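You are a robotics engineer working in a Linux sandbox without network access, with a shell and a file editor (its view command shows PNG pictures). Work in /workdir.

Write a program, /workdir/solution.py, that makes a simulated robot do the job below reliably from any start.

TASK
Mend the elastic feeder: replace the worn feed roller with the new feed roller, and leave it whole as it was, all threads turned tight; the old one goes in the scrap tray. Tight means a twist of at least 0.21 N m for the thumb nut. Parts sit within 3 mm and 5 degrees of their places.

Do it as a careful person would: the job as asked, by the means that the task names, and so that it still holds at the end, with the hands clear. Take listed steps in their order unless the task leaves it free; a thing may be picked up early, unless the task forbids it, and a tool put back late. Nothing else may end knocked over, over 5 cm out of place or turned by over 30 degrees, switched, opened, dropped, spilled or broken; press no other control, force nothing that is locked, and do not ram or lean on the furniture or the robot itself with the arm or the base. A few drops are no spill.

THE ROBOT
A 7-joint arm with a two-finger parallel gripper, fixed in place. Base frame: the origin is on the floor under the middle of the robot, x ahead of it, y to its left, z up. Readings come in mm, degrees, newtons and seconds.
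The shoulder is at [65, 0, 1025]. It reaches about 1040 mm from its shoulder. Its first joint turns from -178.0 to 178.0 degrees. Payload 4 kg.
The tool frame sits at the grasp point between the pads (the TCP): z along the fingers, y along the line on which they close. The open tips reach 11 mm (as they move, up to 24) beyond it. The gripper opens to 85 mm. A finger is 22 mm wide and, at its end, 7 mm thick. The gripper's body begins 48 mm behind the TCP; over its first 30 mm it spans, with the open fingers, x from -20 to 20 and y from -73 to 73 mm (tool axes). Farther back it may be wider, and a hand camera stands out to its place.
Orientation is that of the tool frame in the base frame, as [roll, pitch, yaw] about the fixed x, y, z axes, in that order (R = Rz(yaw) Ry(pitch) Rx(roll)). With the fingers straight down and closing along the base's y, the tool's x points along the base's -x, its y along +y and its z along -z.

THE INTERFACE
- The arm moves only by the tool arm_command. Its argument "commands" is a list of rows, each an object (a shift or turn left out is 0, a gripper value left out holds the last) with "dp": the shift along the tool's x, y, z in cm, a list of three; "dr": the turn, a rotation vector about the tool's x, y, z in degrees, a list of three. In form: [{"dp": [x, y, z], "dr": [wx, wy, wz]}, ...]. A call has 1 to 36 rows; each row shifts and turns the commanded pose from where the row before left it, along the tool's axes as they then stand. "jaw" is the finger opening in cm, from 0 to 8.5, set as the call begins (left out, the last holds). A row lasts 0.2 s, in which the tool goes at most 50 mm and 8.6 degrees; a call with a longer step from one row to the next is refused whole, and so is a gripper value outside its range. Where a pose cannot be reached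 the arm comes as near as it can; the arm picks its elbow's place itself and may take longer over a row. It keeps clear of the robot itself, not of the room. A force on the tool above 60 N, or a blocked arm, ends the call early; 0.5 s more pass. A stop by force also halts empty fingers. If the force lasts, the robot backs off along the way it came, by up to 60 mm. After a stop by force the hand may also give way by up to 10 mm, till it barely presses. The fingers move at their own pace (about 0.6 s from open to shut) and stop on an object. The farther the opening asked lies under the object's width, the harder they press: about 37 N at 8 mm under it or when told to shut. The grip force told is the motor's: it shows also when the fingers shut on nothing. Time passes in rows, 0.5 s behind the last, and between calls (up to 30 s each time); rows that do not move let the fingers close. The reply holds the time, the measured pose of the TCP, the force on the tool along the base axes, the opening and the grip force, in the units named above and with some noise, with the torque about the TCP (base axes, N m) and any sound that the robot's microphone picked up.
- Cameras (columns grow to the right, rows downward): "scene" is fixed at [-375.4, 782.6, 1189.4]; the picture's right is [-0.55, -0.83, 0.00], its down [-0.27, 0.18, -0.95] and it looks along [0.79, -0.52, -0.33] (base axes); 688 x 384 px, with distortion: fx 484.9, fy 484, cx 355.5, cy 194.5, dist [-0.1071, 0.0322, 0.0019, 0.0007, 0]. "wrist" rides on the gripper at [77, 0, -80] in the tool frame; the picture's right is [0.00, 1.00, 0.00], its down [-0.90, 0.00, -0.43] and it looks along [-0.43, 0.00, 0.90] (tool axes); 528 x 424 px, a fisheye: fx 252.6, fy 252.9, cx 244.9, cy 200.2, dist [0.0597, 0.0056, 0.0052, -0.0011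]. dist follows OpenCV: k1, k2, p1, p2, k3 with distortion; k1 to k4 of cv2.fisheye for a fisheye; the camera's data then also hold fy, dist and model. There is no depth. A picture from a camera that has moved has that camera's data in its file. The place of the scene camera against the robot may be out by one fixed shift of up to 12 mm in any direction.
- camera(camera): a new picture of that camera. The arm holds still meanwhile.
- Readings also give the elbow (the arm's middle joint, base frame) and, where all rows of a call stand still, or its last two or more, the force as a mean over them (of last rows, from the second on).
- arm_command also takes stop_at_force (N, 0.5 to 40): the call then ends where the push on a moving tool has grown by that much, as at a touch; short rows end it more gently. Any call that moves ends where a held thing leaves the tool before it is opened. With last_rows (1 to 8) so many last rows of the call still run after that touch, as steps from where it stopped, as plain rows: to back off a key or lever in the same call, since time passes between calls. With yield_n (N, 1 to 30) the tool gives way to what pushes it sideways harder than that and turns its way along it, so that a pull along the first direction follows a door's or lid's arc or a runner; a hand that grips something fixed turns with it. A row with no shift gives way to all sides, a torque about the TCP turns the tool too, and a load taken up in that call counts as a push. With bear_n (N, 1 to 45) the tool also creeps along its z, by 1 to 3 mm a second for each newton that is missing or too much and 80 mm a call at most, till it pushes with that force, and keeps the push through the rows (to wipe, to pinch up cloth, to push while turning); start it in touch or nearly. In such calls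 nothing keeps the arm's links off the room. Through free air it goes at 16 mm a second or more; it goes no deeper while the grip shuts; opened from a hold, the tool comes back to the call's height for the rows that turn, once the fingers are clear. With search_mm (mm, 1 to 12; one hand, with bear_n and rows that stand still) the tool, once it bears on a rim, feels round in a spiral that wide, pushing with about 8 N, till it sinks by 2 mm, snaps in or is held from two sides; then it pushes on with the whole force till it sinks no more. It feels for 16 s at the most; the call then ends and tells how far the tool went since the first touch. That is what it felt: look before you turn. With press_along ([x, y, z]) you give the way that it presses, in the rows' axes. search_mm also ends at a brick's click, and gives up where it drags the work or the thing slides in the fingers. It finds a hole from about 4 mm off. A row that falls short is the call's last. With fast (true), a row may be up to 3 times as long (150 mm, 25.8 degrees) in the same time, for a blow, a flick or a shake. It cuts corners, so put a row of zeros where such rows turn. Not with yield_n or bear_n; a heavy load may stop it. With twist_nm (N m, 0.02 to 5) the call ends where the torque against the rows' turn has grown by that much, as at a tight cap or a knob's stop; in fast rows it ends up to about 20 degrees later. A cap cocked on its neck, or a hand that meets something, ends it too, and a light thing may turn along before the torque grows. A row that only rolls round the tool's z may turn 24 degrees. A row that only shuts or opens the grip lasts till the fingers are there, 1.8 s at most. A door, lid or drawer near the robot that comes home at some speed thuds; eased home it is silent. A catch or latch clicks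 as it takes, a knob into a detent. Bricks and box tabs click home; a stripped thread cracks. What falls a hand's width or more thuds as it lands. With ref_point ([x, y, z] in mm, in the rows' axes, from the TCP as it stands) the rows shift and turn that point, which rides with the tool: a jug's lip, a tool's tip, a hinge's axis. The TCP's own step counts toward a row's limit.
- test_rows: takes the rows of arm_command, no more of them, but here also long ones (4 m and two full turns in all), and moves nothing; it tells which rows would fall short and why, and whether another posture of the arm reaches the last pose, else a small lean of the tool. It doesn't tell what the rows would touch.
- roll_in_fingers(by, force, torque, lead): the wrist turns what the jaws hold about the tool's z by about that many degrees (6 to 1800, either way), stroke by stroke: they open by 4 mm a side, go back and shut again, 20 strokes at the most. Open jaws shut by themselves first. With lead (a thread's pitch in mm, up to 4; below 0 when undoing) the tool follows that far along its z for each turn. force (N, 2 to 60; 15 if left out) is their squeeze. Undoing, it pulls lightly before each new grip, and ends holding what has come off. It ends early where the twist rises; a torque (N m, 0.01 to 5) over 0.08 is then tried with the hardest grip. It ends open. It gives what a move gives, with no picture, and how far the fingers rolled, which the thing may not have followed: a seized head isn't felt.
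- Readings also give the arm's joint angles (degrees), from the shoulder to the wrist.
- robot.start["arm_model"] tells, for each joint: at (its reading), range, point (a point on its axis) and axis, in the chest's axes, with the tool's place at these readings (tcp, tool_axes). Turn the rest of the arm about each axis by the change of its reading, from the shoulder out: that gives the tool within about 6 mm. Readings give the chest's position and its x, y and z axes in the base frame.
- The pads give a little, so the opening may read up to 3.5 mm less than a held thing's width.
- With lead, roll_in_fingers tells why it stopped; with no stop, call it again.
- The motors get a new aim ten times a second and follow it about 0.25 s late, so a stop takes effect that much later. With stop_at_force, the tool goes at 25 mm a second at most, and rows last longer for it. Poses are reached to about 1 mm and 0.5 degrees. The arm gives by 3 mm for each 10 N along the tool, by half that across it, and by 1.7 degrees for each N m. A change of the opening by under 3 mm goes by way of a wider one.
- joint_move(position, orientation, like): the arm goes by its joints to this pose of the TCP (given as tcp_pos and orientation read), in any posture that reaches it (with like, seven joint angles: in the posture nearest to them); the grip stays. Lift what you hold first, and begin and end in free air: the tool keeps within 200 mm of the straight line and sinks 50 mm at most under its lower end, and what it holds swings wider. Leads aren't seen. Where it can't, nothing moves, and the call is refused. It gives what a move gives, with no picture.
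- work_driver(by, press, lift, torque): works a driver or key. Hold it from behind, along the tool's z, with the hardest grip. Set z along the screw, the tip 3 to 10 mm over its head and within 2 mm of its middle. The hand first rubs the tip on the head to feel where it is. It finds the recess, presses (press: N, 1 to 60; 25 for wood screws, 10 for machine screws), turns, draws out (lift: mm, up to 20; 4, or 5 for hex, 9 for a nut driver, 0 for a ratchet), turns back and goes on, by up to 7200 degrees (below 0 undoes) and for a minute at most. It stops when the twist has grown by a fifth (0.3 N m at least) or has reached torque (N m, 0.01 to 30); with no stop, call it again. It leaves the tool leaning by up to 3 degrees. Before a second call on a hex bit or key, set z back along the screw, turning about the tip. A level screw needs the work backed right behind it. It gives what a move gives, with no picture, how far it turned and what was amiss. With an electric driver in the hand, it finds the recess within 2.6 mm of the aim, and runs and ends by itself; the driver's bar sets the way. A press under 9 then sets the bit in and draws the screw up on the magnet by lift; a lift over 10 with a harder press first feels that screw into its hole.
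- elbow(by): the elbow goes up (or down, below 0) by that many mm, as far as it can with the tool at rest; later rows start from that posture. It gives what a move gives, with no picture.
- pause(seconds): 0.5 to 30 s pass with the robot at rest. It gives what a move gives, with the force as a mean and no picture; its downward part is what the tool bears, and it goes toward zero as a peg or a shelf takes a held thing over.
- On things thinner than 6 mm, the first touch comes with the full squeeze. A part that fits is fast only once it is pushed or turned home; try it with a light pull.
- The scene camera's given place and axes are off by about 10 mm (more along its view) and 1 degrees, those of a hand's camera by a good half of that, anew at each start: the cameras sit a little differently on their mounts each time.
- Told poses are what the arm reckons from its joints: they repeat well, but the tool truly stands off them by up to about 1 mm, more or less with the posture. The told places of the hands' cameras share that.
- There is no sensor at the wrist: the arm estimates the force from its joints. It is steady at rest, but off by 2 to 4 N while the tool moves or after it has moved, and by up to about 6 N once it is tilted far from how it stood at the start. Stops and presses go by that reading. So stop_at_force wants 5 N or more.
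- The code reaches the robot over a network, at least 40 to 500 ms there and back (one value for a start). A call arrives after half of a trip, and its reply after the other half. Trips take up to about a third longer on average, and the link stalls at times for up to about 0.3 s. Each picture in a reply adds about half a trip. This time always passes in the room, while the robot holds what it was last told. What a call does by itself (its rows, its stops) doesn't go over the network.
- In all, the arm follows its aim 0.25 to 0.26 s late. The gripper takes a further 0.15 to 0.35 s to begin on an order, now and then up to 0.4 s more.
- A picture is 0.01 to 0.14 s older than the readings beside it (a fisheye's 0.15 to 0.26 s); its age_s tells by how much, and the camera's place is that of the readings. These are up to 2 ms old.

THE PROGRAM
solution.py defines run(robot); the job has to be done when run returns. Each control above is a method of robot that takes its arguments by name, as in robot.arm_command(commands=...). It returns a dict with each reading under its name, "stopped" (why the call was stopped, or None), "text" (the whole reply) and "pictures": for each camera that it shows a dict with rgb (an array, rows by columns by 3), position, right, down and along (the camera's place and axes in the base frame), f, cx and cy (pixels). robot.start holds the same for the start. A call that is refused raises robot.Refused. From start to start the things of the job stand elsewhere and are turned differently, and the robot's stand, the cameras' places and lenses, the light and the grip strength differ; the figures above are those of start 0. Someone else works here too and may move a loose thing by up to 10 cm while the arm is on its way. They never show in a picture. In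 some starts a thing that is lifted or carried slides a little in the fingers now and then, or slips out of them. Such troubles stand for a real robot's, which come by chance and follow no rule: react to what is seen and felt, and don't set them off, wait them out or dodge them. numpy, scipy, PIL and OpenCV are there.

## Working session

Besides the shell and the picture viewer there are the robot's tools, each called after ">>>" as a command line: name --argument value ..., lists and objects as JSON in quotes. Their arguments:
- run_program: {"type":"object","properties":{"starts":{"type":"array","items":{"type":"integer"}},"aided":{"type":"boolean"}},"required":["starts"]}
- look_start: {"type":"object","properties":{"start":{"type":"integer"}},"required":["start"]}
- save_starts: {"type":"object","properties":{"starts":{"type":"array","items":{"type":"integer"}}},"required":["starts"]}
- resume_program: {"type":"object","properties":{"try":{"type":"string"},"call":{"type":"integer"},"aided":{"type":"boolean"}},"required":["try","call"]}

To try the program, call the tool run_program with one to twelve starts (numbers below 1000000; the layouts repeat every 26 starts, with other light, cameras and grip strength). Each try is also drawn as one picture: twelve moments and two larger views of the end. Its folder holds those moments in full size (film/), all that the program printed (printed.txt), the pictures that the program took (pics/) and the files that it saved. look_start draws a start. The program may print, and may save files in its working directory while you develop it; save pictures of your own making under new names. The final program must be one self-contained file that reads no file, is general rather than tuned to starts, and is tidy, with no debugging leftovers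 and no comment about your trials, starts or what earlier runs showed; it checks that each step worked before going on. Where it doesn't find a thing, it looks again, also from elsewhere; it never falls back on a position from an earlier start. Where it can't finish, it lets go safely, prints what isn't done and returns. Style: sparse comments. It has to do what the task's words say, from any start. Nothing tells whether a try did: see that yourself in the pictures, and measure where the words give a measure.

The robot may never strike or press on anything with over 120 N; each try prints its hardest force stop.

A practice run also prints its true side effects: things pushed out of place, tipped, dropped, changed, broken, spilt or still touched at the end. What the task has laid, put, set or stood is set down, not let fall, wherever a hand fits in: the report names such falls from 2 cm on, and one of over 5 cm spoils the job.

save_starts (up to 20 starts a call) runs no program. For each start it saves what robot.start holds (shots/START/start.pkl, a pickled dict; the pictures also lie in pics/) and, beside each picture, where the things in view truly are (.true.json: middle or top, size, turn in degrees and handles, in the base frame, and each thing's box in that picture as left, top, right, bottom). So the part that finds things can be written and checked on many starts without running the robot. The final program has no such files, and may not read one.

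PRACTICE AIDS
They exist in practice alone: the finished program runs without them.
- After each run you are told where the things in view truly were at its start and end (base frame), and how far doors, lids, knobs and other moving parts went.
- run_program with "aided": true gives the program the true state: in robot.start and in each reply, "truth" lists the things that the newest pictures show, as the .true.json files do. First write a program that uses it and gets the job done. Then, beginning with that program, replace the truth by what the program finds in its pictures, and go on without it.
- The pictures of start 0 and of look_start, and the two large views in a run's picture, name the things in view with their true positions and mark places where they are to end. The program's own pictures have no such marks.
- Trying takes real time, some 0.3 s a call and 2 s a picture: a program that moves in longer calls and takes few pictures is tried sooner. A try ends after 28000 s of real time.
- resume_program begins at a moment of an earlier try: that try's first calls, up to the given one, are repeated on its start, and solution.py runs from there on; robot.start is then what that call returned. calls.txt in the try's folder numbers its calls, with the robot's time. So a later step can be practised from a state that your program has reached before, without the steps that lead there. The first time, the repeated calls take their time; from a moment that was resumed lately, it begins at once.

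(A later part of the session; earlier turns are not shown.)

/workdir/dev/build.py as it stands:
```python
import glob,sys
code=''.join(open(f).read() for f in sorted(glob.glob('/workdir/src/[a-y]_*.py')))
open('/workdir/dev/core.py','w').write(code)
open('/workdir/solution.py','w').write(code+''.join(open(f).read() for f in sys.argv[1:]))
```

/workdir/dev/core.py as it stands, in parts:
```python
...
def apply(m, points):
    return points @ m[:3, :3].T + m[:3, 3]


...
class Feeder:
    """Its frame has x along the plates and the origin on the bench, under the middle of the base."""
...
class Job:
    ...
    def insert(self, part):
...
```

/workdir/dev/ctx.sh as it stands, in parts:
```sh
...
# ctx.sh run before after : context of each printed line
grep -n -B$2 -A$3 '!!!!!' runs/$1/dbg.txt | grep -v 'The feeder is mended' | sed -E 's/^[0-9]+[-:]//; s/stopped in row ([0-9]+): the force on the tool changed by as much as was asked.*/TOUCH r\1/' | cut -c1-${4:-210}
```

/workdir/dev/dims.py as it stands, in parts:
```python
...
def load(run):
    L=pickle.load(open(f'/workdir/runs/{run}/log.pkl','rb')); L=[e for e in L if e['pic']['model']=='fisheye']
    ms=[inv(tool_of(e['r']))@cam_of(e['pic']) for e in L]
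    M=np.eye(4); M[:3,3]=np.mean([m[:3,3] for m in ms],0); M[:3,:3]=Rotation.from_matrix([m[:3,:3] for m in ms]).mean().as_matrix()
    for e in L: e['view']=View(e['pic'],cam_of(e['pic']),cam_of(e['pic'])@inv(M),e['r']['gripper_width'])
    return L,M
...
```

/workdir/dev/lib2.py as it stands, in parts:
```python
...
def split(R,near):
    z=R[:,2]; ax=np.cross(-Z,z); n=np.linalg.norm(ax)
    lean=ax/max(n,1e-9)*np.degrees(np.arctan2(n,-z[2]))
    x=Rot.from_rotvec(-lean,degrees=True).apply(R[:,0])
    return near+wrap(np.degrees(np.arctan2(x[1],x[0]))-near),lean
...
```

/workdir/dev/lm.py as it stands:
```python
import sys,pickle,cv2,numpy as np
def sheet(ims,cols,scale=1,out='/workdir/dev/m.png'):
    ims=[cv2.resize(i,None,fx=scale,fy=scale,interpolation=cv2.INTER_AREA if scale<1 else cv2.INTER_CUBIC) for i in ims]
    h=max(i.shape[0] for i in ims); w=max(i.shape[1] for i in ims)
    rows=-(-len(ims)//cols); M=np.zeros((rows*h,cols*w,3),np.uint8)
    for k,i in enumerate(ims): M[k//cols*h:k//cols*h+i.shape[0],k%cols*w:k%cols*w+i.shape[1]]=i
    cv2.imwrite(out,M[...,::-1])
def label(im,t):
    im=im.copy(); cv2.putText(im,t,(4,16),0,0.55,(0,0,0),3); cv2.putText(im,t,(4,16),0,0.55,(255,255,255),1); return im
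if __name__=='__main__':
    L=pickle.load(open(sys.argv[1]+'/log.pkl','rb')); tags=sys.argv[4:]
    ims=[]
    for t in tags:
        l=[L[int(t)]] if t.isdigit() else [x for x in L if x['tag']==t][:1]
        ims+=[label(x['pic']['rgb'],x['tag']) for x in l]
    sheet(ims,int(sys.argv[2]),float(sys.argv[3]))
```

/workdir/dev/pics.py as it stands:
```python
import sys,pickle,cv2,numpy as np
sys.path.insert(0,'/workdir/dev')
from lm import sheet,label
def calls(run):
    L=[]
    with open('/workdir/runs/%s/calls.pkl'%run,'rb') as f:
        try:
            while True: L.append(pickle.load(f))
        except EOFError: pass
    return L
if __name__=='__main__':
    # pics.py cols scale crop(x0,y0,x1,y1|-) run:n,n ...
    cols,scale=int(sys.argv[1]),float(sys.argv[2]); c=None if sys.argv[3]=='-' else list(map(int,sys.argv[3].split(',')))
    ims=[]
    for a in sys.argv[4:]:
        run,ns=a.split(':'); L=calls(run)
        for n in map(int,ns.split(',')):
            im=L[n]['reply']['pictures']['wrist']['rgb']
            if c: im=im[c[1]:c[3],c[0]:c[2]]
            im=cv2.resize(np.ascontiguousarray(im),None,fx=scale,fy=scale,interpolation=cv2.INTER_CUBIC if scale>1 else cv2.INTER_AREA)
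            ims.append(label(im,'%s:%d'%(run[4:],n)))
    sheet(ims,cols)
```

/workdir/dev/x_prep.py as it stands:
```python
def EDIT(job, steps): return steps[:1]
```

```bash
cd /workdir; python dev/pics.py 3 0.85 - 014_start25:4,7,10,131,137,145,153,161,172; cp dev/m.png dev/m2.png; cat > dev/map.py <<'E'
import sys,pickle,cv2,numpy as np
sys.path.insert(0,'/workdir/dev')
from lm import sheet,label
from pics import calls
import core as C
def draw(run,n=None):
    level,g0,free,outline,fp,newp,trayp=pickle.load(open('/workdir/runs/%s/bench.pkl'%run,'rb'))
    k=sum(f.astype(int) for f in free.values())
    im=(np.dstack([k*40,k*45,k*50])).astype(np.uint8); S=3
    im=cv2.resize(im,None,fx=S,fy=S,interpolation=cv2.INTER_NEAREST)
    P=lambda p:(int((p[1]-g0[1])/5*S+S/2),int((p[0]-g0[0])/5*S+S/2))
    cv2.circle(im,P(C.SHOULDER),int(705/5*S),(255,255,0),1); cv2.circle(im,P(C.SHOULDER),int(300/5*S),(255,255,0),1)
    def box(m,kind,col):
        if kind.round: cv2.circle(im,P(m[:3,3]),int(kind.width/2/5*S),col,1)
        else: cv2.polylines(im,[np.array([P(C.apply(m,np.array([a*kind.length/2,b*kind.width/2,0]))) for a,b in((1,1),(1,-1),(-1,-1),(-1,1))])],True,col,1)
    box(fp,C.BASE,(0,120,0)); box(trayp,C.TRAY,(255,160,0)); box(newp,C.NEW_ROLLER,(0,0,0))
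    L=calls(run); F=C.Feeder(); best=None
    for i,e in enumerate(L):
        st=e.get('state')
        if st and st['feeder'] is not None and (n is None or i<=n):
            c=sum(r is None for r,p in st['parts'])
            if n is not None or best is None or c>=best[0]: best=(c,st)
    st=best[1]; box(st['feeder'],C.BASE,(0,200,0))
    for part,(r,p) in zip(F.parts,st['parts']):
        if r is None and p is not None: box(p,part.kind,(255,0,0))
    c=P(fp[:3,3]); c2=P((fp[:3,3]+C.SHOULDER)/2); x=(c[0]*2+c2[0])//3; y=(c[1]*2+c2[1])//3
    im=cv2.copyMakeBorder(im,400,400,400,400,cv2.BORDER_CONSTANT)[y+100:y+700,x+50:x+750]
    return label(np.ascontiguousarray(im[::-1,::-1]),run)
if __name__=='__main__':
    sheet([draw(*(a.split(':')[0],int(a.split(':')[1])) ) if ':' in a else draw(a) for a in sys.argv[3:]],int(sys.argv[1]),float(sys.argv[2]))
E
python dev/map.py 2 1 014_start25:131 014_start25
```

```text
(no output)
```

View /workdir/dev/m2.png

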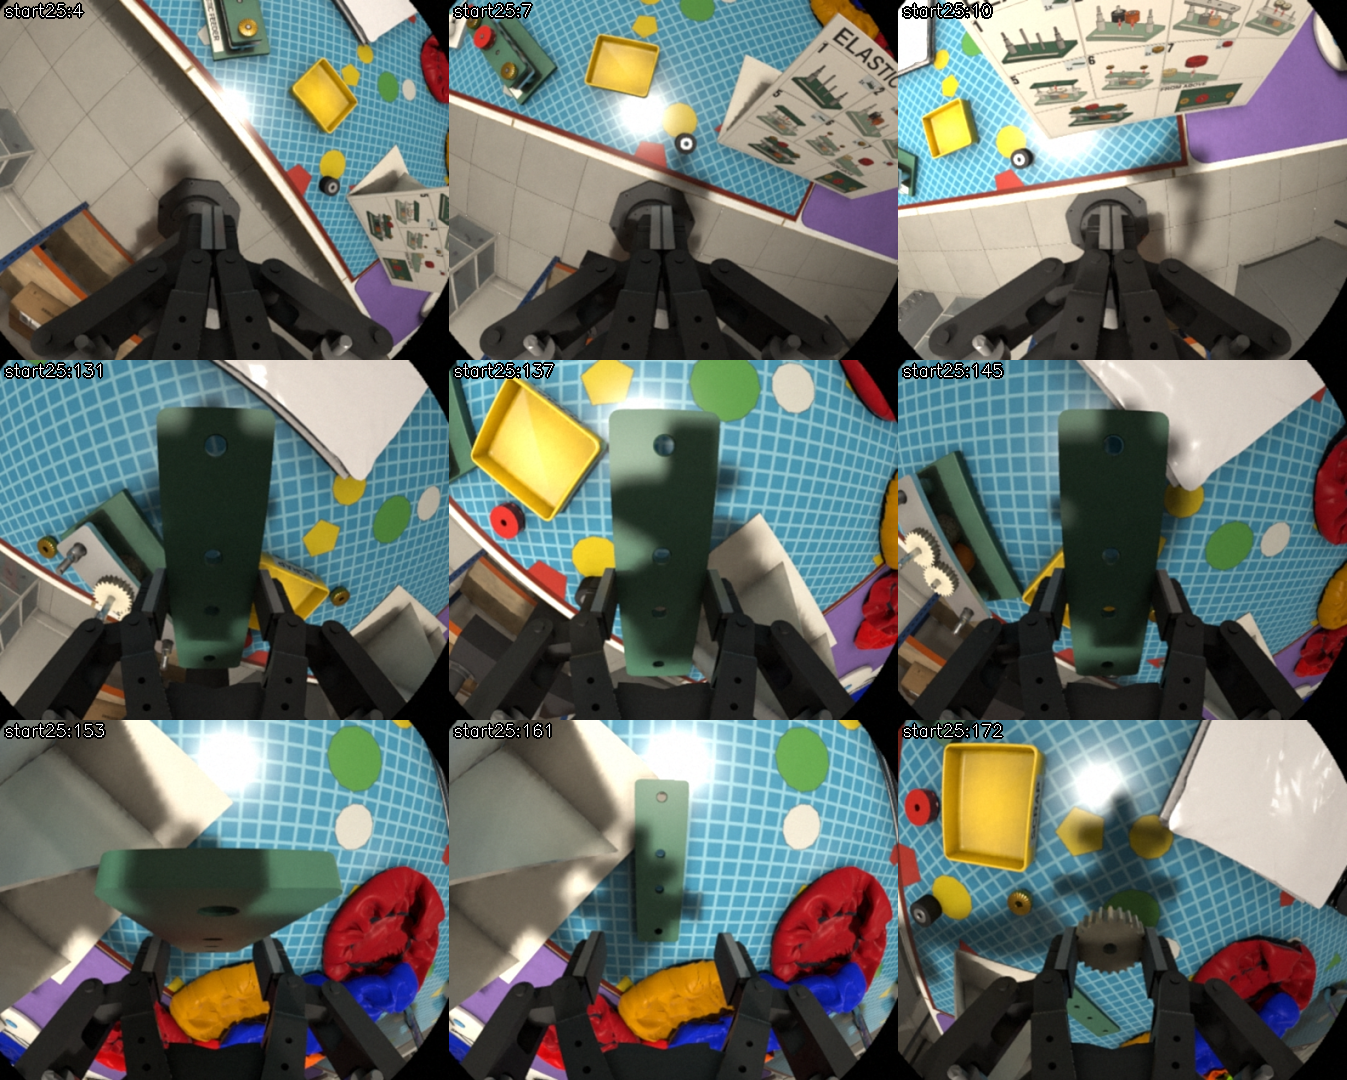

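View /workdir/dev/m.png

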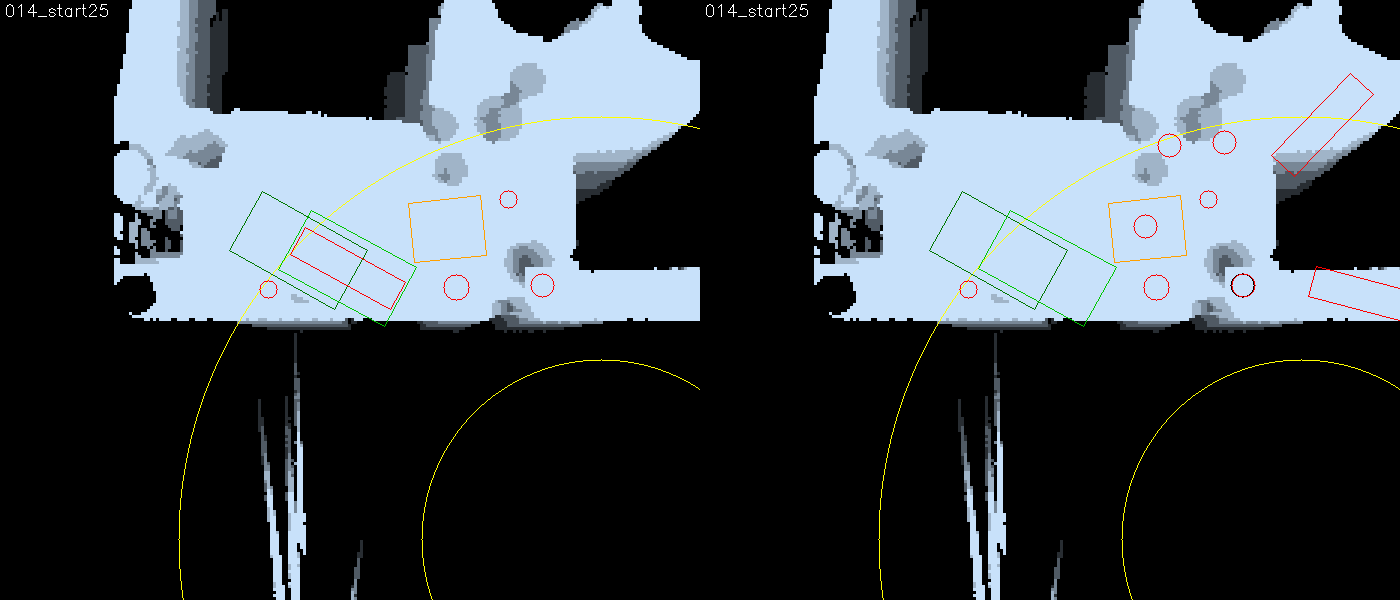

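```bash
cd /workdir; grep -c "passable NO" runs/014_*/dbg.txt; awk '/===== fit the top plate/{f=1} /===== fit the thumb/{f=0} f' runs/014_start34/dbg.txt | sed -E 's/stopped in row ([0-9]+): the force on the tool changed by as much as was asked.*/TOUCH r\1/' | grep -E "#|lower|feel|!!!|pick/rise" | grep -v hand_yaw| cut -c1-200 | head -70
```

```text
runs/014_start1/dbg.txt:1
runs/014_start25/dbg.txt:21
runs/014_start30/dbg.txt:2
runs/014_start31/dbg.txt:6
runs/014_start34/dbg.txt:6
runs/014_start38/dbg.txt:2
runs/014_start43/dbg.txt:6
runs/014_start45/dbg.txt:7
     # recognise top plate q0.68 [650.6 -63.3 703.9] true [651.0, -64.0, 708.0] err [-0.4  0.7 -0.1] yaw -97.0/83.2 tilt 0 
257 629 pick/rise n=8 [650.4, -64.0, 843.2] [-179.9, 0.2, 83.0] F [0.0, -0.6, -4.0] w 52.4 j7 57   
     # see_grasp top plate q0.27 off [0. 0. 0.] rot [0. 0. 0.] true [521.0, -50.0, 824.0] err [-62.  -25.4   1.1] yaw -157.0/23.5 tilt 1 
     # track True q0.77 [ 492.  -148.7  703.8] -156.1 true [491.0, -149.0, 754.0] err [1.  0.3 0.3] yaw -157.0/-156.1 tilt 0 
     # see_grasp top plate q0.27 off [0. 0. 0.] rot [0. 0. 0.] true [554.0, -124.0, 824.0] err [-62.3 -25.5   1.1] yaw -157.0/23.6 tilt 1 
263 638 insert/lower n=18 sf=5 [492.0, -148.7, 827.3] [179.9, 0.1, 23.6] F [-0.3, 1.3, -3.0] w 52.0 j7 1 TOUCH r7
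     # lower left 28.6 
264 655 insert/feel_down n=2 bear_n=6 search_mm=4 [493.2, -147.7, 827.1] [180.0, 0.0, 24.2] F [-2.9, -0.4, 3.4] w 52.0 j7 3  {'the tool went since the first touch': [0.9, 1.1, 0.0]} 
265 656 insert/lower n=13 sf=5 [492.7, -147.7, 826.9] [180.0, 0.1, 24.3] F [0.2, 0.3, -2.2] w 52.0 j7 3 TOUCH r2
     # lower left 28.2 (4s)
266 673 insert/feel_down n=2 bear_n=6 search_mm=4 [495.3, -146.5, 826.9] [180.0, -0.2, 24.3] F [-0.7, 1.0, 3.5] w 52.0 j7 4  {'the tool went since the first touch': [1.1, 1.3, 0.0]} 
267 674 insert/lower n=13 sf=5 [494.9, -146.3, 827.0] [180.0, 0.0, 24.1] F [0.0, 0.7, 1.8] w 52.0 j7 4 TOUCH r2
     # lower left 28.3 
     # see_grasp top plate q0.26 off [0. 0. 0.] rot [0. 0. 0.] true [523.0, -49.0, 824.0] err [-62.8 -25.8   1.1] yaw -157.0/23.6 tilt 1 
     # track True q0.71 [ 491.7 -148.5  703.8] -156.1 true [491.0, -149.0, 754.0] err [0.7 0.5 0.3] yaw -157.0/-156.1 tilt 0 
     # see_grasp top plate q0.28 off [0. 0. 0.] rot [0. 0. 0.] true [553.0, -123.0, 825.0] err [-61.9 -25.7   0.6] yaw -157.0/23.6 tilt 1 
274 684 insert/lower n=18 sf=5 [492.0, -147.8, 827.2] [-180.0, 0.2, 23.6] F [-1.2, 1.1, -4.4] w 52.0 j7 4 TOUCH r7
     # lower left 28.5 
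275 701 insert/feel_down n=2 bear_n=6 search_mm=4 [493.3, -147.1, 826.9] [-179.8, 0.0, 24.1] F [-2.5, -1.4, 3.9] w 52.0 j7 6  {'the tool went since the first touch': [1.1, 0.7, -0.1]} 
276 702 insert/lower n=13 sf=5 [492.4, -147.6, 826.8] [-179.8, 0.2, 23.8] F [-2.3, -1.1, 0.6] w 52.0 j7 6 TOUCH r3
     # lower left 28.1 
277 719 insert/feel_down n=2 bear_n=6 search_mm=4 [495.1, -146.1, 826.8] [-179.9, 0.0, 23.6] F [-1.6, 1.1, 2.4] w 52.0 j7 6  {'the tool went since the first touch': [1.2, 1.3, 0.0]} 
278 720 insert/lower n=13 sf=5 [494.2, -146.1, 826.9] [-180.0, 0.2, 23.5] F [-0.4, 0.9, 0.6] w 52.0 j7 6 TOUCH r2
     # lower left 28.2 (4s)
     # see_grasp top plate q0.25 off [0. 0. 0.] rot [0. 0. 0.] true [522.0, -48.0, 825.0] err [-62.5 -26.7   0. ] yaw -156.0/24.0 tilt 1 
     # track True q0.75 [ 492.  -148.7  703.8] -156.2 true [491.0, -149.0, 754.0] err [1.  0.3 0.3] yaw -157.0/-156.2 tilt 0 
     # see_grasp top plate q0.29 off [0. 0. 0.] rot [0. 0. 0.] true [555.0, -122.0, 825.0] err [-62.7 -25.8   0.2] yaw -157.0/23.7 tilt 0 
285 729 insert/lower n=18 sf=5 [493.3, -148.4, 826.8] [179.9, 0.0, 23.7] F [-0.4, -0.4, -2.0] w 52.0 j7 8 TOUCH r7
     # lower left 28.1 (3s)
286 746 insert/feel_down n=2 bear_n=6 search_mm=4 [492.9, -147.1, 826.6] [179.9, 0.1, 22.8] F [-0.8, -0.4, 2.2] w 52.0 j7 8  {'the tool went since the first touch': [-0.1, 1.3, 0.0]} 
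287 747 insert/lower n=13 sf=5 [493.0, -147.0, 826.5] [179.9, 0.3, 23.8] F [-0.3, -0.1, -2.3] w 52.0 j7 9 TOUCH r3
     # lower left 27.8 
288 765 insert/feel_down n=2 bear_n=6 search_mm=4 [495.2, -145.6, 826.4] [180.0, 0.0, 24.1] F [-0.1, 1.1, 2.7] w 52.0 j7 10  {'the tool went since the first touch': [1.0, 1.8, 0.0]} 
289 766 insert/lower n=13 sf=5 [494.4, -146.5, 826.4] [180.0, 0.0, 23.9] F [-0.3, -0.8, 0.0] w 52.0 j7 10 TOUCH r2
     # lower left 27.7 (3s)
!!!!! top plate: it does not go on; trying again
     # spot [501.2 -13.4 703.8] 9 cost 140 
     # spot [651.2 -63.4 703.8] 84 cost 199 
     # see_grasp top plate q0.28 off [0. 0. 0.] rot [0. 0. 0.] true [659.0, 2.0, 826.0] err [ -8.2 -66.    0.1] yaw -97.0/83.8 tilt 0 
295 779 park/set_down/lower n=6 sf=5 [650.9, -63.5, 725.9] [-179.7, -0.2, 84.3] F [0.0, 0.5, -3.8] w 52.0 j7 59 TOUCH r6
     # lower left 0.2 
     # recognise top plate q0.62 [658.3   3.7 703.8] true [658.0, 3.0, 708.0] err [ 0.3  0.7 -0.2] yaw -96.0/84.1 tilt 0 (4s)
     # recognise top plate q0.65 [658.2   3.6 703.8] true [658.0, 3.0, 708.0] err [ 0.2  0.6 -0.2] yaw -96.0/84.0 tilt 0 
305 801 pick/rise n=8 [657.8, 3.2, 843.4] [-179.6, -0.2, 84.3] F [-1.2, 0.2, -3.4] w 52.0 j7 57   
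     # see_grasp top plate q0.67 off [ 0.3 -0.2 -0.5] rot [-0.  -0.  -0.1] true [460.0, -77.0, 826.0] err [-0.5  1.1  0.7] yaw -156.0/23.9 tilt 0 
     # track True q0.77 [ 491.9 -148.3  703.8] -155.9 true [491.0, -149.0, 754.0] err [0.9 0.7 0.3] yaw -157.0/-155.9 tilt 0 
     # see_grasp top plate q0.68 off [ 0.6 -0.2  0.1] rot [ 0.  -0.  -0.2] true [492.0, -148.0, 826.0] err [0.3 1.3 0.4] yaw -156.0/24.3 tilt 0 
312 812 insert/lower n=18 sf=5 [490.9, -148.8, 805.9] [-180.0, -0.1, 24.0] F [-0.7, -0.3, -3.0] w 52.0 j7 10 TOUCH r16
     # lower left 7.2 (8s)
313 815 insert/feel_down n=2 bear_n=6 search_mm=4 [491.2, -148.3, 798.9] [-179.8, -0.3, 23.8] F [-0.5, -0.9, -2.6] w 52.0 j7 10 stopped in row 2: it sank and bears again, or is held from two sides; th
     # track True q0.64 [ 491.3 -148.4  703.8] -156.7 true [491.0, -149.0, 754.0] err [0.3 0.6 0.3] yaw -157.0/-156.7 tilt 0 
     # recognise top plate q0.52 [ 491.4 -148.3  776.8] true [492.0, -149.0, 781.0] err [-0.6  0.7 -0.2] yaw -156.0/-156.5 tilt 0 
```

```bash
cd /workdir; python dev/build.py dev/harness.py dev/x_prep.py
```

```text
(no output)
```

>>> run_program --starts '[52,54,55,58,59,61,62,63,65]' --aided true

```text
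start 52: the program ran to its end; ended at 63 s after 26 calls; force stops 0; side effects: none; picture: runs/015_start52/film.png
truly, at the start (base frame, mm): elastic feeder base middle [415.0, 565.0, 754.0], turned -89.0 degrees; feed roller middle [518.0, 360.0, 719.0], turned -8.0 degrees; pinch roller middle [415.0, 545.0, 735.0], turned -89.0 degrees; bearing plate middle [415.0, 565.0, 758.0], turned -89.0 degrees; gear middle [415.0, 545.0, 768.0], turned -81.0 degrees; top plate middle [415.0, 565.0, 781.0], turned -89.0 degrees; hand wheel middle [414.0, 586.0, 794.0], turned -89.0 degrees; thumb nut middle [417.0, 487.0, 792.0], turned -89.0 degrees; worn feed roller middle [414.0, 586.0, 735.0], turned -89.0 degrees; scrap top [408.0, 202.0, 708.0], turned -136.0 degrees
truly, at the end (base frame, mm): elastic feeder base middle [415.0, 565.0, 754.0], turned -89.0 degrees; feed roller middle [518.0, 360.0, 719.0], turned -8.0 degrees; pinch roller middle [415.0, 545.0, 735.0], turned -89.0 degrees; bearing plate middle [415.0, 565.0, 758.0], turned -89.0 degrees; top plate middle [415.0, 565.0, 781.0], turned -89.0 degrees; hand wheel middle [414.0, 586.0, 794.0], turned -89.0 degrees; thumb nut middle [413.0, 643.0, 792.0], turned -89.0 degrees; thumb nut middle [417.0, 487.0, 792.0], turned -89.0 degrees; scrap top [408.0, 202.0, 708.0], turned -136.0 degrees; iron plug middle [420.0, 740.0, 725.0], turned 90.0 degrees; poly mailer middle [748.0, 480.0, 734.0], its own corners [[872.0, 274.0, 733.0], [890.0, 673.0, 735.0], [623.0, 687.0, 733.0], [605.0, 287.0, 733.0]], 100% lying open; scrap tray middle [408.0, 202.0, 720.0], turned -136.0 degrees; banded mailer bundle middle [750.0, 480.0, 718.0], turned 86.0 degrees
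The feeder is mended.

start 54: the program ran to its end; ended at 65 s after 26 calls; force stops 0; side effects: none; picture: runs/015_start54/film.png
truly, at the start (base frame, mm): elastic feeder base middle [429.0, -402.0, 754.0], turned 151.0 degrees; feed roller middle [97.0, -411.0, 719.0], turned 179.0 degrees; pinch roller middle [412.0, -392.0, 735.0], turned 151.0 degrees; bearing plate middle [429.0, -402.0, 758.0], turned 151.0 degrees; gear middle [447.0, -412.0, 768.0], turned 151.0 degrees; gear middle [412.0, -392.0, 768.0], turned 158.0 degrees; top plate middle [429.0, -402.0, 781.0], turned 151.0 degrees; hand wheel middle [447.0, -412.0, 794.0], turned 151.0 degrees; thumb nut middle [497.0, -440.0, 792.0], turned 151.0 degrees; thumb nut middle [361.0, -364.0, 792.0], turned 151.0 degrees; worn feed roller middle [447.0, -412.0, 735.0], turned 151.0 degrees; scrap top [215.0, -455.0, 708.0], turned 100.0 degrees
truly, at the end (base frame, mm): elastic feeder base middle [429.0, -402.0, 754.0], turned 151.0 degrees; feed roller middle [97.0, -411.0, 719.0], turned 179.0 degrees; pinch roller middle [412.0, -392.0, 735.0], turned 151.0 degrees; bearing plate middle [429.0, -402.0, 758.0], turned 151.0 degrees; top plate middle [429.0, -402.0, 781.0], turned 151.0 degrees; hand wheel middle [447.0, -412.0, 794.0], turned 151.0 degrees; thumb nut middle [497.0, -440.0, 792.0], turned 151.0 degrees; thumb nut middle [361.0, -364.0, 792.0], turned 151.0 degrees; worn feed roller middle [447.0, -412.0, 735.0], turned 151.0 degrees; scrap top [215.0, -455.0, 708.0], turned 100.0 degrees; scrap tray middle [215.0, -455.0, 720.0], turned 100.0 degrees; iron plug middle [690.0, -420.0, 725.0], turned 0.0 degrees; poly mailer middle [430.0, -748.0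, 734.0], its own corners [[223.0, -872.0, 733.0], [623.0, -891.0, 735.0], [637.0, -624.0, 733.0], [237.0, -605.0, 733.0]], 100% lying open; banded mailer bundle middle [430.0, -750.0, 718.0], turned -4.0 degrees
The feeder is mended.

start 55: the program ran to its end; ended at 61 s after 26 calls; force stops 0; side effects: none; picture: runs/015_start55/film.png
truly, at the start (base frame, mm): elastic feeder base middle [369.0, 474.0, 754.0], turned 10.0 degrees; feed roller middle [443.0, 323.0, 719.0], turned 25.0 degrees; pinch roller middle [389.0, 477.0, 735.0], turned 10.0 degrees; bearing plate middle [369.0, 474.0, 758.0], turned 10.0 degrees; gear middle [349.0, 470.0, 768.0], turned 10.0 degrees; gear middle [389.0, 477.0, 768.0], turned 18.0 degrees; top plate middle [369.0, 474.0, 781.0], turned 10.0 degrees; hand wheel middle [349.0, 470.0, 794.0], turned 10.0 degrees; thumb nut middle [292.0, 460.0, 792.0], turned 10.0 degrees; thumb nut middle [446.0, 487.0, 792.0], turned 10.0 degrees; worn feed roller middle [349.0, 470.0, 735.0], turned 10.0 degrees; scrap top [595.0, 280.0, 708.0], turned -120.0 degrees; scrap tray middle [595.0, 280.0, 720.0], turned -120.0 degrees
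truly, at the end (base frame, mm): elastic feeder base middle [369.0, 474.0, 754.0], turned 10.0 degrees; feed roller middle [443.0, 323.0, 719.0], turned 25.0 degrees; pinch roller middle [389.0, 477.0, 735.0], turned 10.0 degrees; bearing plate middle [369.0, 474.0, 758.0], turned 10.0 degrees; gear middle [349.0, 470.0, 768.0], turned 10.0 degrees; gear middle [389.0, 477.0, 768.0], turned 18.0 degrees; top plate middle [369.0, 474.0, 781.0], turned 10.0 degrees; hand wheel middle [349.0, 470.0, 794.0], turned 10.0 degrees; thumb nut middle [292.0, 460.0, 792.0], turned 10.0 degrees; thumb nut middle [446.0, 487.0, 792.0], turned 10.0 degrees; worn feed roller middle [349.0, 470.0, 735.0], turned 10.0 degrees; scrap top [595.0, 280.0, 708.0], turned -120.0 degrees; poly mailer middle [578.0, 692.0, 734.0], its own corners [[812.0, 633.0, 733.0], [543.0, 929.0, 735.0], [344.0, 750.0, 733.0], [614.0, 454.0, 733.0]], 100% lying open; iron plug middle [163.0, 643.0, 725.0], turned 135.0 degrees; banded mailer bundle middle [580.0, 693.0, 718.0], turned 131.0 degrees; scrap tray middle [595.0, 280.0, 720.0], turned -120.0 degrees
The feeder is mended.

start 58: the program ran to its end; ended at 64 s after 26 calls; force stops 0; side effects: none; picture: runs/015_start58/film.png
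truly, at the start (base frame, mm): elastic feeder base middle [635.0, -39.0, 754.0], turned -145.0 degrees; feed roller middle [532.0, -220.0, 719.0], turned -154.0 degrees; pinch roller middle [618.0, -51.0, 735.0], turned -145.0 degrees; bearing plate middle [635.0, -39.0, 758.0], turned -145.0 degrees; top plate middle [635.0, -39.0, 781.0], turned -145.0 degrees; hand wheel middle [652.0, -27.0, 794.0], turned -145.0 degrees; thumb nut middle [699.0, 6.0, 792.0], turned -145.0 degrees; thumb nut middle [571.0, -83.0, 792.0], turned -145.0 degrees; worn feed roller middle [652.0, -27.0, 735.0], turned -145.0 degrees; scrap top [292.0, -251.0, 708.0], turned -95.0 degrees; scrap tray middle [292.0, -251.0, 720.0], turned -95.0 degrees; leaflet middle [89.0, -538.0, 837.0], turned -133.0 degrees
truly, at the end (base frame, mm): elastic feeder base middle [635.0, -39.0, 754.0], turned -145.0 degrees; feed roller middle [532.0, -220.0, 719.0], turned -154.0 degrees; pinch roller middle [618.0, -51.0, 735.0], turned -145.0 degrees; bearing plate middle [635.0, -39.0, 758.0], turned -145.0 degrees; top plate middle [635.0, -39.0, 781.0], turned -145.0 degrees; hand wheel middle [652.0, -27.0, 794.0], turned -145.0 degrees; thumb nut middle [699.0, 6.0, 792.0], turned -145.0 degrees; thumb nut middle [571.0, -83.0, 792.0], turned -145.0 degrees; worn feed roller middle [652.0, -27.0, 735.0], turned -145.0 degrees; scrap top [292.0, -251.0, 708.0], turned -95.0 degrees; poly mailer middle [833.0, -225.0, 734.0], its own corners [[775.0, -459.0, 733.0], [1070.0, -190.0, 735.0], [891.0, 9.0, 733.0], [596.0, -260.0, 733.0]], 100% lying open; banded mailer bundle middle [834.0, -226.0, 718.0], turned 41.0 degrees; iron plug middle [785.0, 191.0, 725.0], turned 45.0 degrees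; scrap tray middle [292.0, -251.0, 720.0], turned -95.0 degrees
The feeder is mended.

start 59: the program ran to its end; ended at 55 s after 26 calls; force stops 0; side effects: none; picture: runs/015_start59/film.png
truly, at the start (base frame, mm): elastic feeder base middle [412.0, -456.0, 754.0], turned 178.0 degrees; feed roller middle [255.0, -602.0, 719.0], turned -91.0 degrees; pinch roller middle [391.0, -456.0, 735.0], turned 178.0 degrees; bearing plate middle [412.0, -456.0, 758.0], turned 178.0 degrees; top plate middle [412.0, -456.0, 781.0], turned 178.0 degrees; hand wheel middle [432.0, -457.0, 794.0], turned 178.0 degrees; thumb nut middle [490.0, -460.0, 792.0], turned 178.0 degrees; thumb nut middle [334.0, -453.0, 792.0], turned 178.0 degrees; worn feed roller middle [432.0, -457.0, 735.0], turned 178.0 degrees; scrap top [40.0, -560.0, 708.0], turned 180.0 degrees; scrap tray middle [40.0, -560.0, 720.0], turned 180.0 degrees; leaflet middle [-263.0, -537.0, 837.0], turned 167.0 degrees
truly, at the end (base frame, mm): elastic feeder base middle [412.0, -456.0, 754.0], turned 178.0 degrees; feed roller middle [255.0, -602.0, 719.0], turned -91.0 degrees; pinch roller middle [391.0, -456.0, 735.0], turned 178.0 degrees; bearing plate middle [412.0, -456.0, 758.0], turned 178.0 degrees; top plate middle [412.0, -456.0, 781.0], turned 178.0 degrees; hand wheel middle [432.0, -457.0, 794.0], turned 178.0 degrees; thumb nut middle [490.0, -460.0, 792.0], turned 178.0 degrees; thumb nut middle [334.0, -453.0, 792.0], turned 178.0 degrees; worn feed roller middle [432.0, -457.0, 735.0], turned 178.0 degrees; scrap top [40.0, -560.0, 708.0], turned 180.0 degrees; iron plug middle [740.0, -520.0, 725.0], turned 0.0 degrees; scrap tray middle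 [40.0, -560.0, 720.0], turned 180.0 degrees
The feeder is mended.

start 61: the program ran to its end; ended at 70 s after 27 calls; force stops 0; side effects: none; picture: runs/015_start61/film.png
truly, at the start (base frame, mm): elastic feeder base middle [555.0, -111.0, 754.0], turned 180.0 degrees; feed roller middle [341.0, -192.0, 719.0], turned -137.0 degrees; pinch roller middle [534.0, -111.0, 735.0], turned 180.0 degrees; bearing plate middle [555.0, -111.0, 758.0], turned 180.0 degrees; top plate middle [555.0, -111.0, 781.0], turned 180.0 degrees; hand wheel middle [575.0, -112.0, 794.0], turned 180.0 degrees; thumb nut middle [633.0, -112.0, 792.0], turned 180.0 degrees; thumb nut middle [477.0, -111.0, 792.0], turned 180.0 degrees; worn feed roller middle [575.0, -112.0, 735.0], turned 180.0 degrees; scrap top [318.0, -332.0, 708.0], turned -135.0 degrees; iron plug middle [785.0, 191.0, 725.0], turned 45.0 degrees
truly, at the end (base frame, mm): elastic feeder base middle [555.0, -111.0, 754.0], turned 180.0 degrees; feed roller middle [341.0, -192.0, 719.0], turned -137.0 degrees; pinch roller middle [534.0, -111.0, 735.0], turned 180.0 degrees; bearing plate middle [555.0, -111.0, 758.0], turned 180.0 degrees; top plate middle [555.0, -111.0, 781.0], turned 180.0 degrees; hand wheel middle [575.0, -112.0, 794.0], turned 180.0 degrees; thumb nut middle [633.0, -112.0, 792.0], turned 180.0 degrees; thumb nut middle [477.0, -111.0, 792.0], turned 180.0 degrees; worn feed roller middle [575.0, -112.0, 735.0], turned 180.0 degrees; scrap top [318.0, -332.0, 708.0], turned -135.0 degrees; scrap tray middle [318.0, -332.0, 720.0], turned -135.0 degrees; poly mailer middle [833.0, -225.0, 734.0], its own corners [[775.0, -459.0, 733.0], [1070.0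, -190.0, 735.0], [891.0, 9.0, 733.0], [596.0, -260.0, 733.0]], 100% lying open; banded mailer bundle middle [834.0, -226.0, 718.0], turned 41.0 degrees
The feeder is mended.

start 62: the program ran to its end; ended at 73 s after 26 calls; force stops 0; side effects: none; picture: runs/015_start62/film.png
truly, at the start (base frame, mm): elastic feeder base middle [382.0, 512.0, 754.0], turned -109.0 degrees; feed roller middle [507.0, 424.0, 719.0], turned -10.0 degrees; pinch roller middle [376.0, 493.0, 735.0], turned -109.0 degrees; bearing plate middle [382.0, 512.0, 758.0], turned -109.0 degrees; top plate middle [382.0, 512.0, 781.0], turned -109.0 degrees; hand wheel middle [389.0, 532.0, 794.0], turned -109.0 degrees; thumb nut middle [407.0, 586.0, 792.0], turned -109.0 degrees; thumb nut middle [357.0, 438.0, 792.0], turned -109.0 degrees; worn feed roller middle [389.0, 532.0, 735.0], turned -109.0 degrees; scrap top [359.0, 253.0, 708.0], turned 120.0 degrees; scrap tray middle [359.0, 253.0, 720.0], turned 120.0 degrees
truly, at the end (base frame, mm): elastic feeder base middle [382.0, 512.0, 754.0], turned -109.0 degrees; feed roller middle [507.0, 424.0, 719.0], turned -10.0 degrees; pinch roller middle [376.0, 493.0, 735.0], turned -109.0 degrees; bearing plate middle [382.0, 512.0, 758.0], turned -109.0 degrees; top plate middle [382.0, 512.0, 781.0], turned -109.0 degrees; hand wheel middle [389.0, 532.0, 794.0], turned -108.0 degrees; thumb nut middle [407.0, 586.0, 792.0], turned -109.0 degrees; thumb nut middle [357.0, 438.0, 792.0], turned -109.0 degrees; worn feed roller middle [389.0, 532.0, 735.0], turned -109.0 degrees; scrap top [359.0, 253.0, 708.0], turned 120.0 degrees; scrap tray middle [359.0, 253.0, 720.0], turned 120.0 degrees
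The feeder is mended.

start 63: the program ran to its end; ended at 70 s after 27 calls; force stops 0; side effects: none; picture: runs/015_start63/film.png
truly, at the start (base frame, mm): elastic feeder base middle [667.0, 13.0, 754.0], turned -151.0 degrees; feed roller middle [489.0, -70.0, 719.0], turned -42.0 degrees; pinch roller middle [649.0, 3.0, 735.0], turned -151.0 degrees; bearing plate middle [667.0, 13.0, 758.0], turned -151.0 degrees; gear middle [685.0, 23.0, 768.0], turned -151.0 degrees; gear middle [649.0, 3.0, 768.0], turned -143.0 degrees; top plate middle [667.0, 13.0, 781.0], turned -151.0 degrees; hand wheel middle [685.0, 23.0, 794.0], turned -151.0 degrees; thumb nut middle [735.0, 51.0, 792.0], turned -151.0 degrees; thumb nut middle [599.0, -25.0, 792.0], turned -151.0 degrees; worn feed roller middle [685.0, 23.0, 735.0], turned -151.0 degrees; scrap top [539.0, -192.0, 708.0], turned 152.0 degrees; scrap tray middle [539.0, -192.0, 720.0], turned 152.0 degrees
truly, at the end (base frame, mm): elastic feeder base middle [667.0, 13.0, 754.0], turned -151.0 degrees; feed roller middle [489.0, -70.0, 719.0], turned -42.0 degrees; pinch roller middle [649.0, 3.0, 735.0], turned -151.0 degrees; bearing plate middle [667.0, 13.0, 758.0], turned -151.0 degrees; gear middle [685.0, 23.0, 768.0], turned -151.0 degrees; gear middle [649.0, 3.0, 768.0], turned -143.0 degrees; top plate middle [667.0, 13.0, 781.0], turned -151.0 degrees; hand wheel middle [685.0, 23.0, 794.0], turned -151.0 degrees; thumb nut middle [735.0, 51.0, 792.0], turned -151.0 degrees; thumb nut middle [599.0, -25.0, 792.0], turned -151.0 degrees; worn feed roller middle [685.0, 23.0, 735.0], turned -151.0 degrees; scrap top [539.0, -192.0, 708.0], turned 152.0 degrees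; scrap tray middle [539.0, -192.0, 720.0], turned 152.0 degrees; iron plug middle [856.0, 191.0, 725.0], turned 45.0 degrees; poly mailer middle [904.0, -225.0, 734.0], its own corners [[845.0, -459.0, 733.0], [1141.0, -190.0, 735.0], [962.0, 9.0, 733.0], [666.0, -260.0, 733.0]], 100% lying open; banded mailer bundle middle [905.0, -226.0, 718.0], turned 41.0 degrees
The feeder is mended.

start 65: the program ran to its end; ended at 68 s after 26 calls; force stops 0; side effects: none; picture: runs/015_start65/film.png
truly, at the start (base frame, mm): elastic feeder base middle [384.0, 357.0, 754.0], turned -19.0 degrees; feed roller middle [611.0, 189.0, 719.0], turned 165.0 degrees; pinch roller middle [404.0, 351.0, 735.0], turned -19.0 degrees; bearing plate middle [384.0, 357.0, 758.0], turned -19.0 degrees; gear middle [365.0, 364.0, 768.0], turned -19.0 degrees; gear middle [404.0, 351.0, 768.0], turned -11.0 degrees; top plate middle [384.0, 357.0, 781.0], turned -19.0 degrees; hand wheel middle [365.0, 364.0, 794.0], turned -19.0 degrees; thumb nut middle [310.0, 382.0, 792.0], turned -19.0 degrees; thumb nut middle [458.0, 332.0, 792.0], turned -19.0 degrees; worn feed roller middle [365.0, 364.0, 735.0], turned -19.0 degrees; scrap top [677.0, 74.0, 708.0], turned 22.0 degrees; scrap tray middle [677.0, 74.0, 720.0], turned 22.0 degrees
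truly, at the end (base frame, mm): elastic feeder base middle [384.0, 357.0, 754.0], turned -19.0 degrees; feed roller middle [611.0, 189.0, 719.0], turned 165.0 degrees; pinch roller middle [404.0, 351.0, 735.0], turned -19.0 degrees; bearing plate middle [384.0, 357.0, 758.0], turned -19.0 degrees; gear middle [365.0, 364.0, 768.0], turned -19.0 degrees; gear middle [404.0, 351.0, 768.0], turned -11.0 degrees; top plate middle [384.0, 357.0, 781.0], turned -19.0 degrees; hand wheel middle [365.0, 364.0, 794.0], turned -19.0 degrees; thumb nut middle [310.0, 382.0, 792.0], turned -19.0 degrees; thumb nut middle [458.0, 332.0, 792.0], turned -19.0 degrees; worn feed roller middle [365.0, 364.0, 735.0], turned -19.0 degrees; scrap top [677.0, 74.0, 708.0], turned 22.0 degrees; iron plug middle [233.0, 502.0, 725.0], turned 135.0 degrees; poly mailer middle [649.0, 550.0, 734.0], its own corners [[883.0, 492.0, 733.0], [614.0, 787.0, 735.0], [415.0, 608.0, 733.0], [685.0, 313.0, 733.0]], 100% lying open; banded mailer bundle middle [651.0, 552.0, 718.0], turned 131.0 degrees
The feeder is mended.
```

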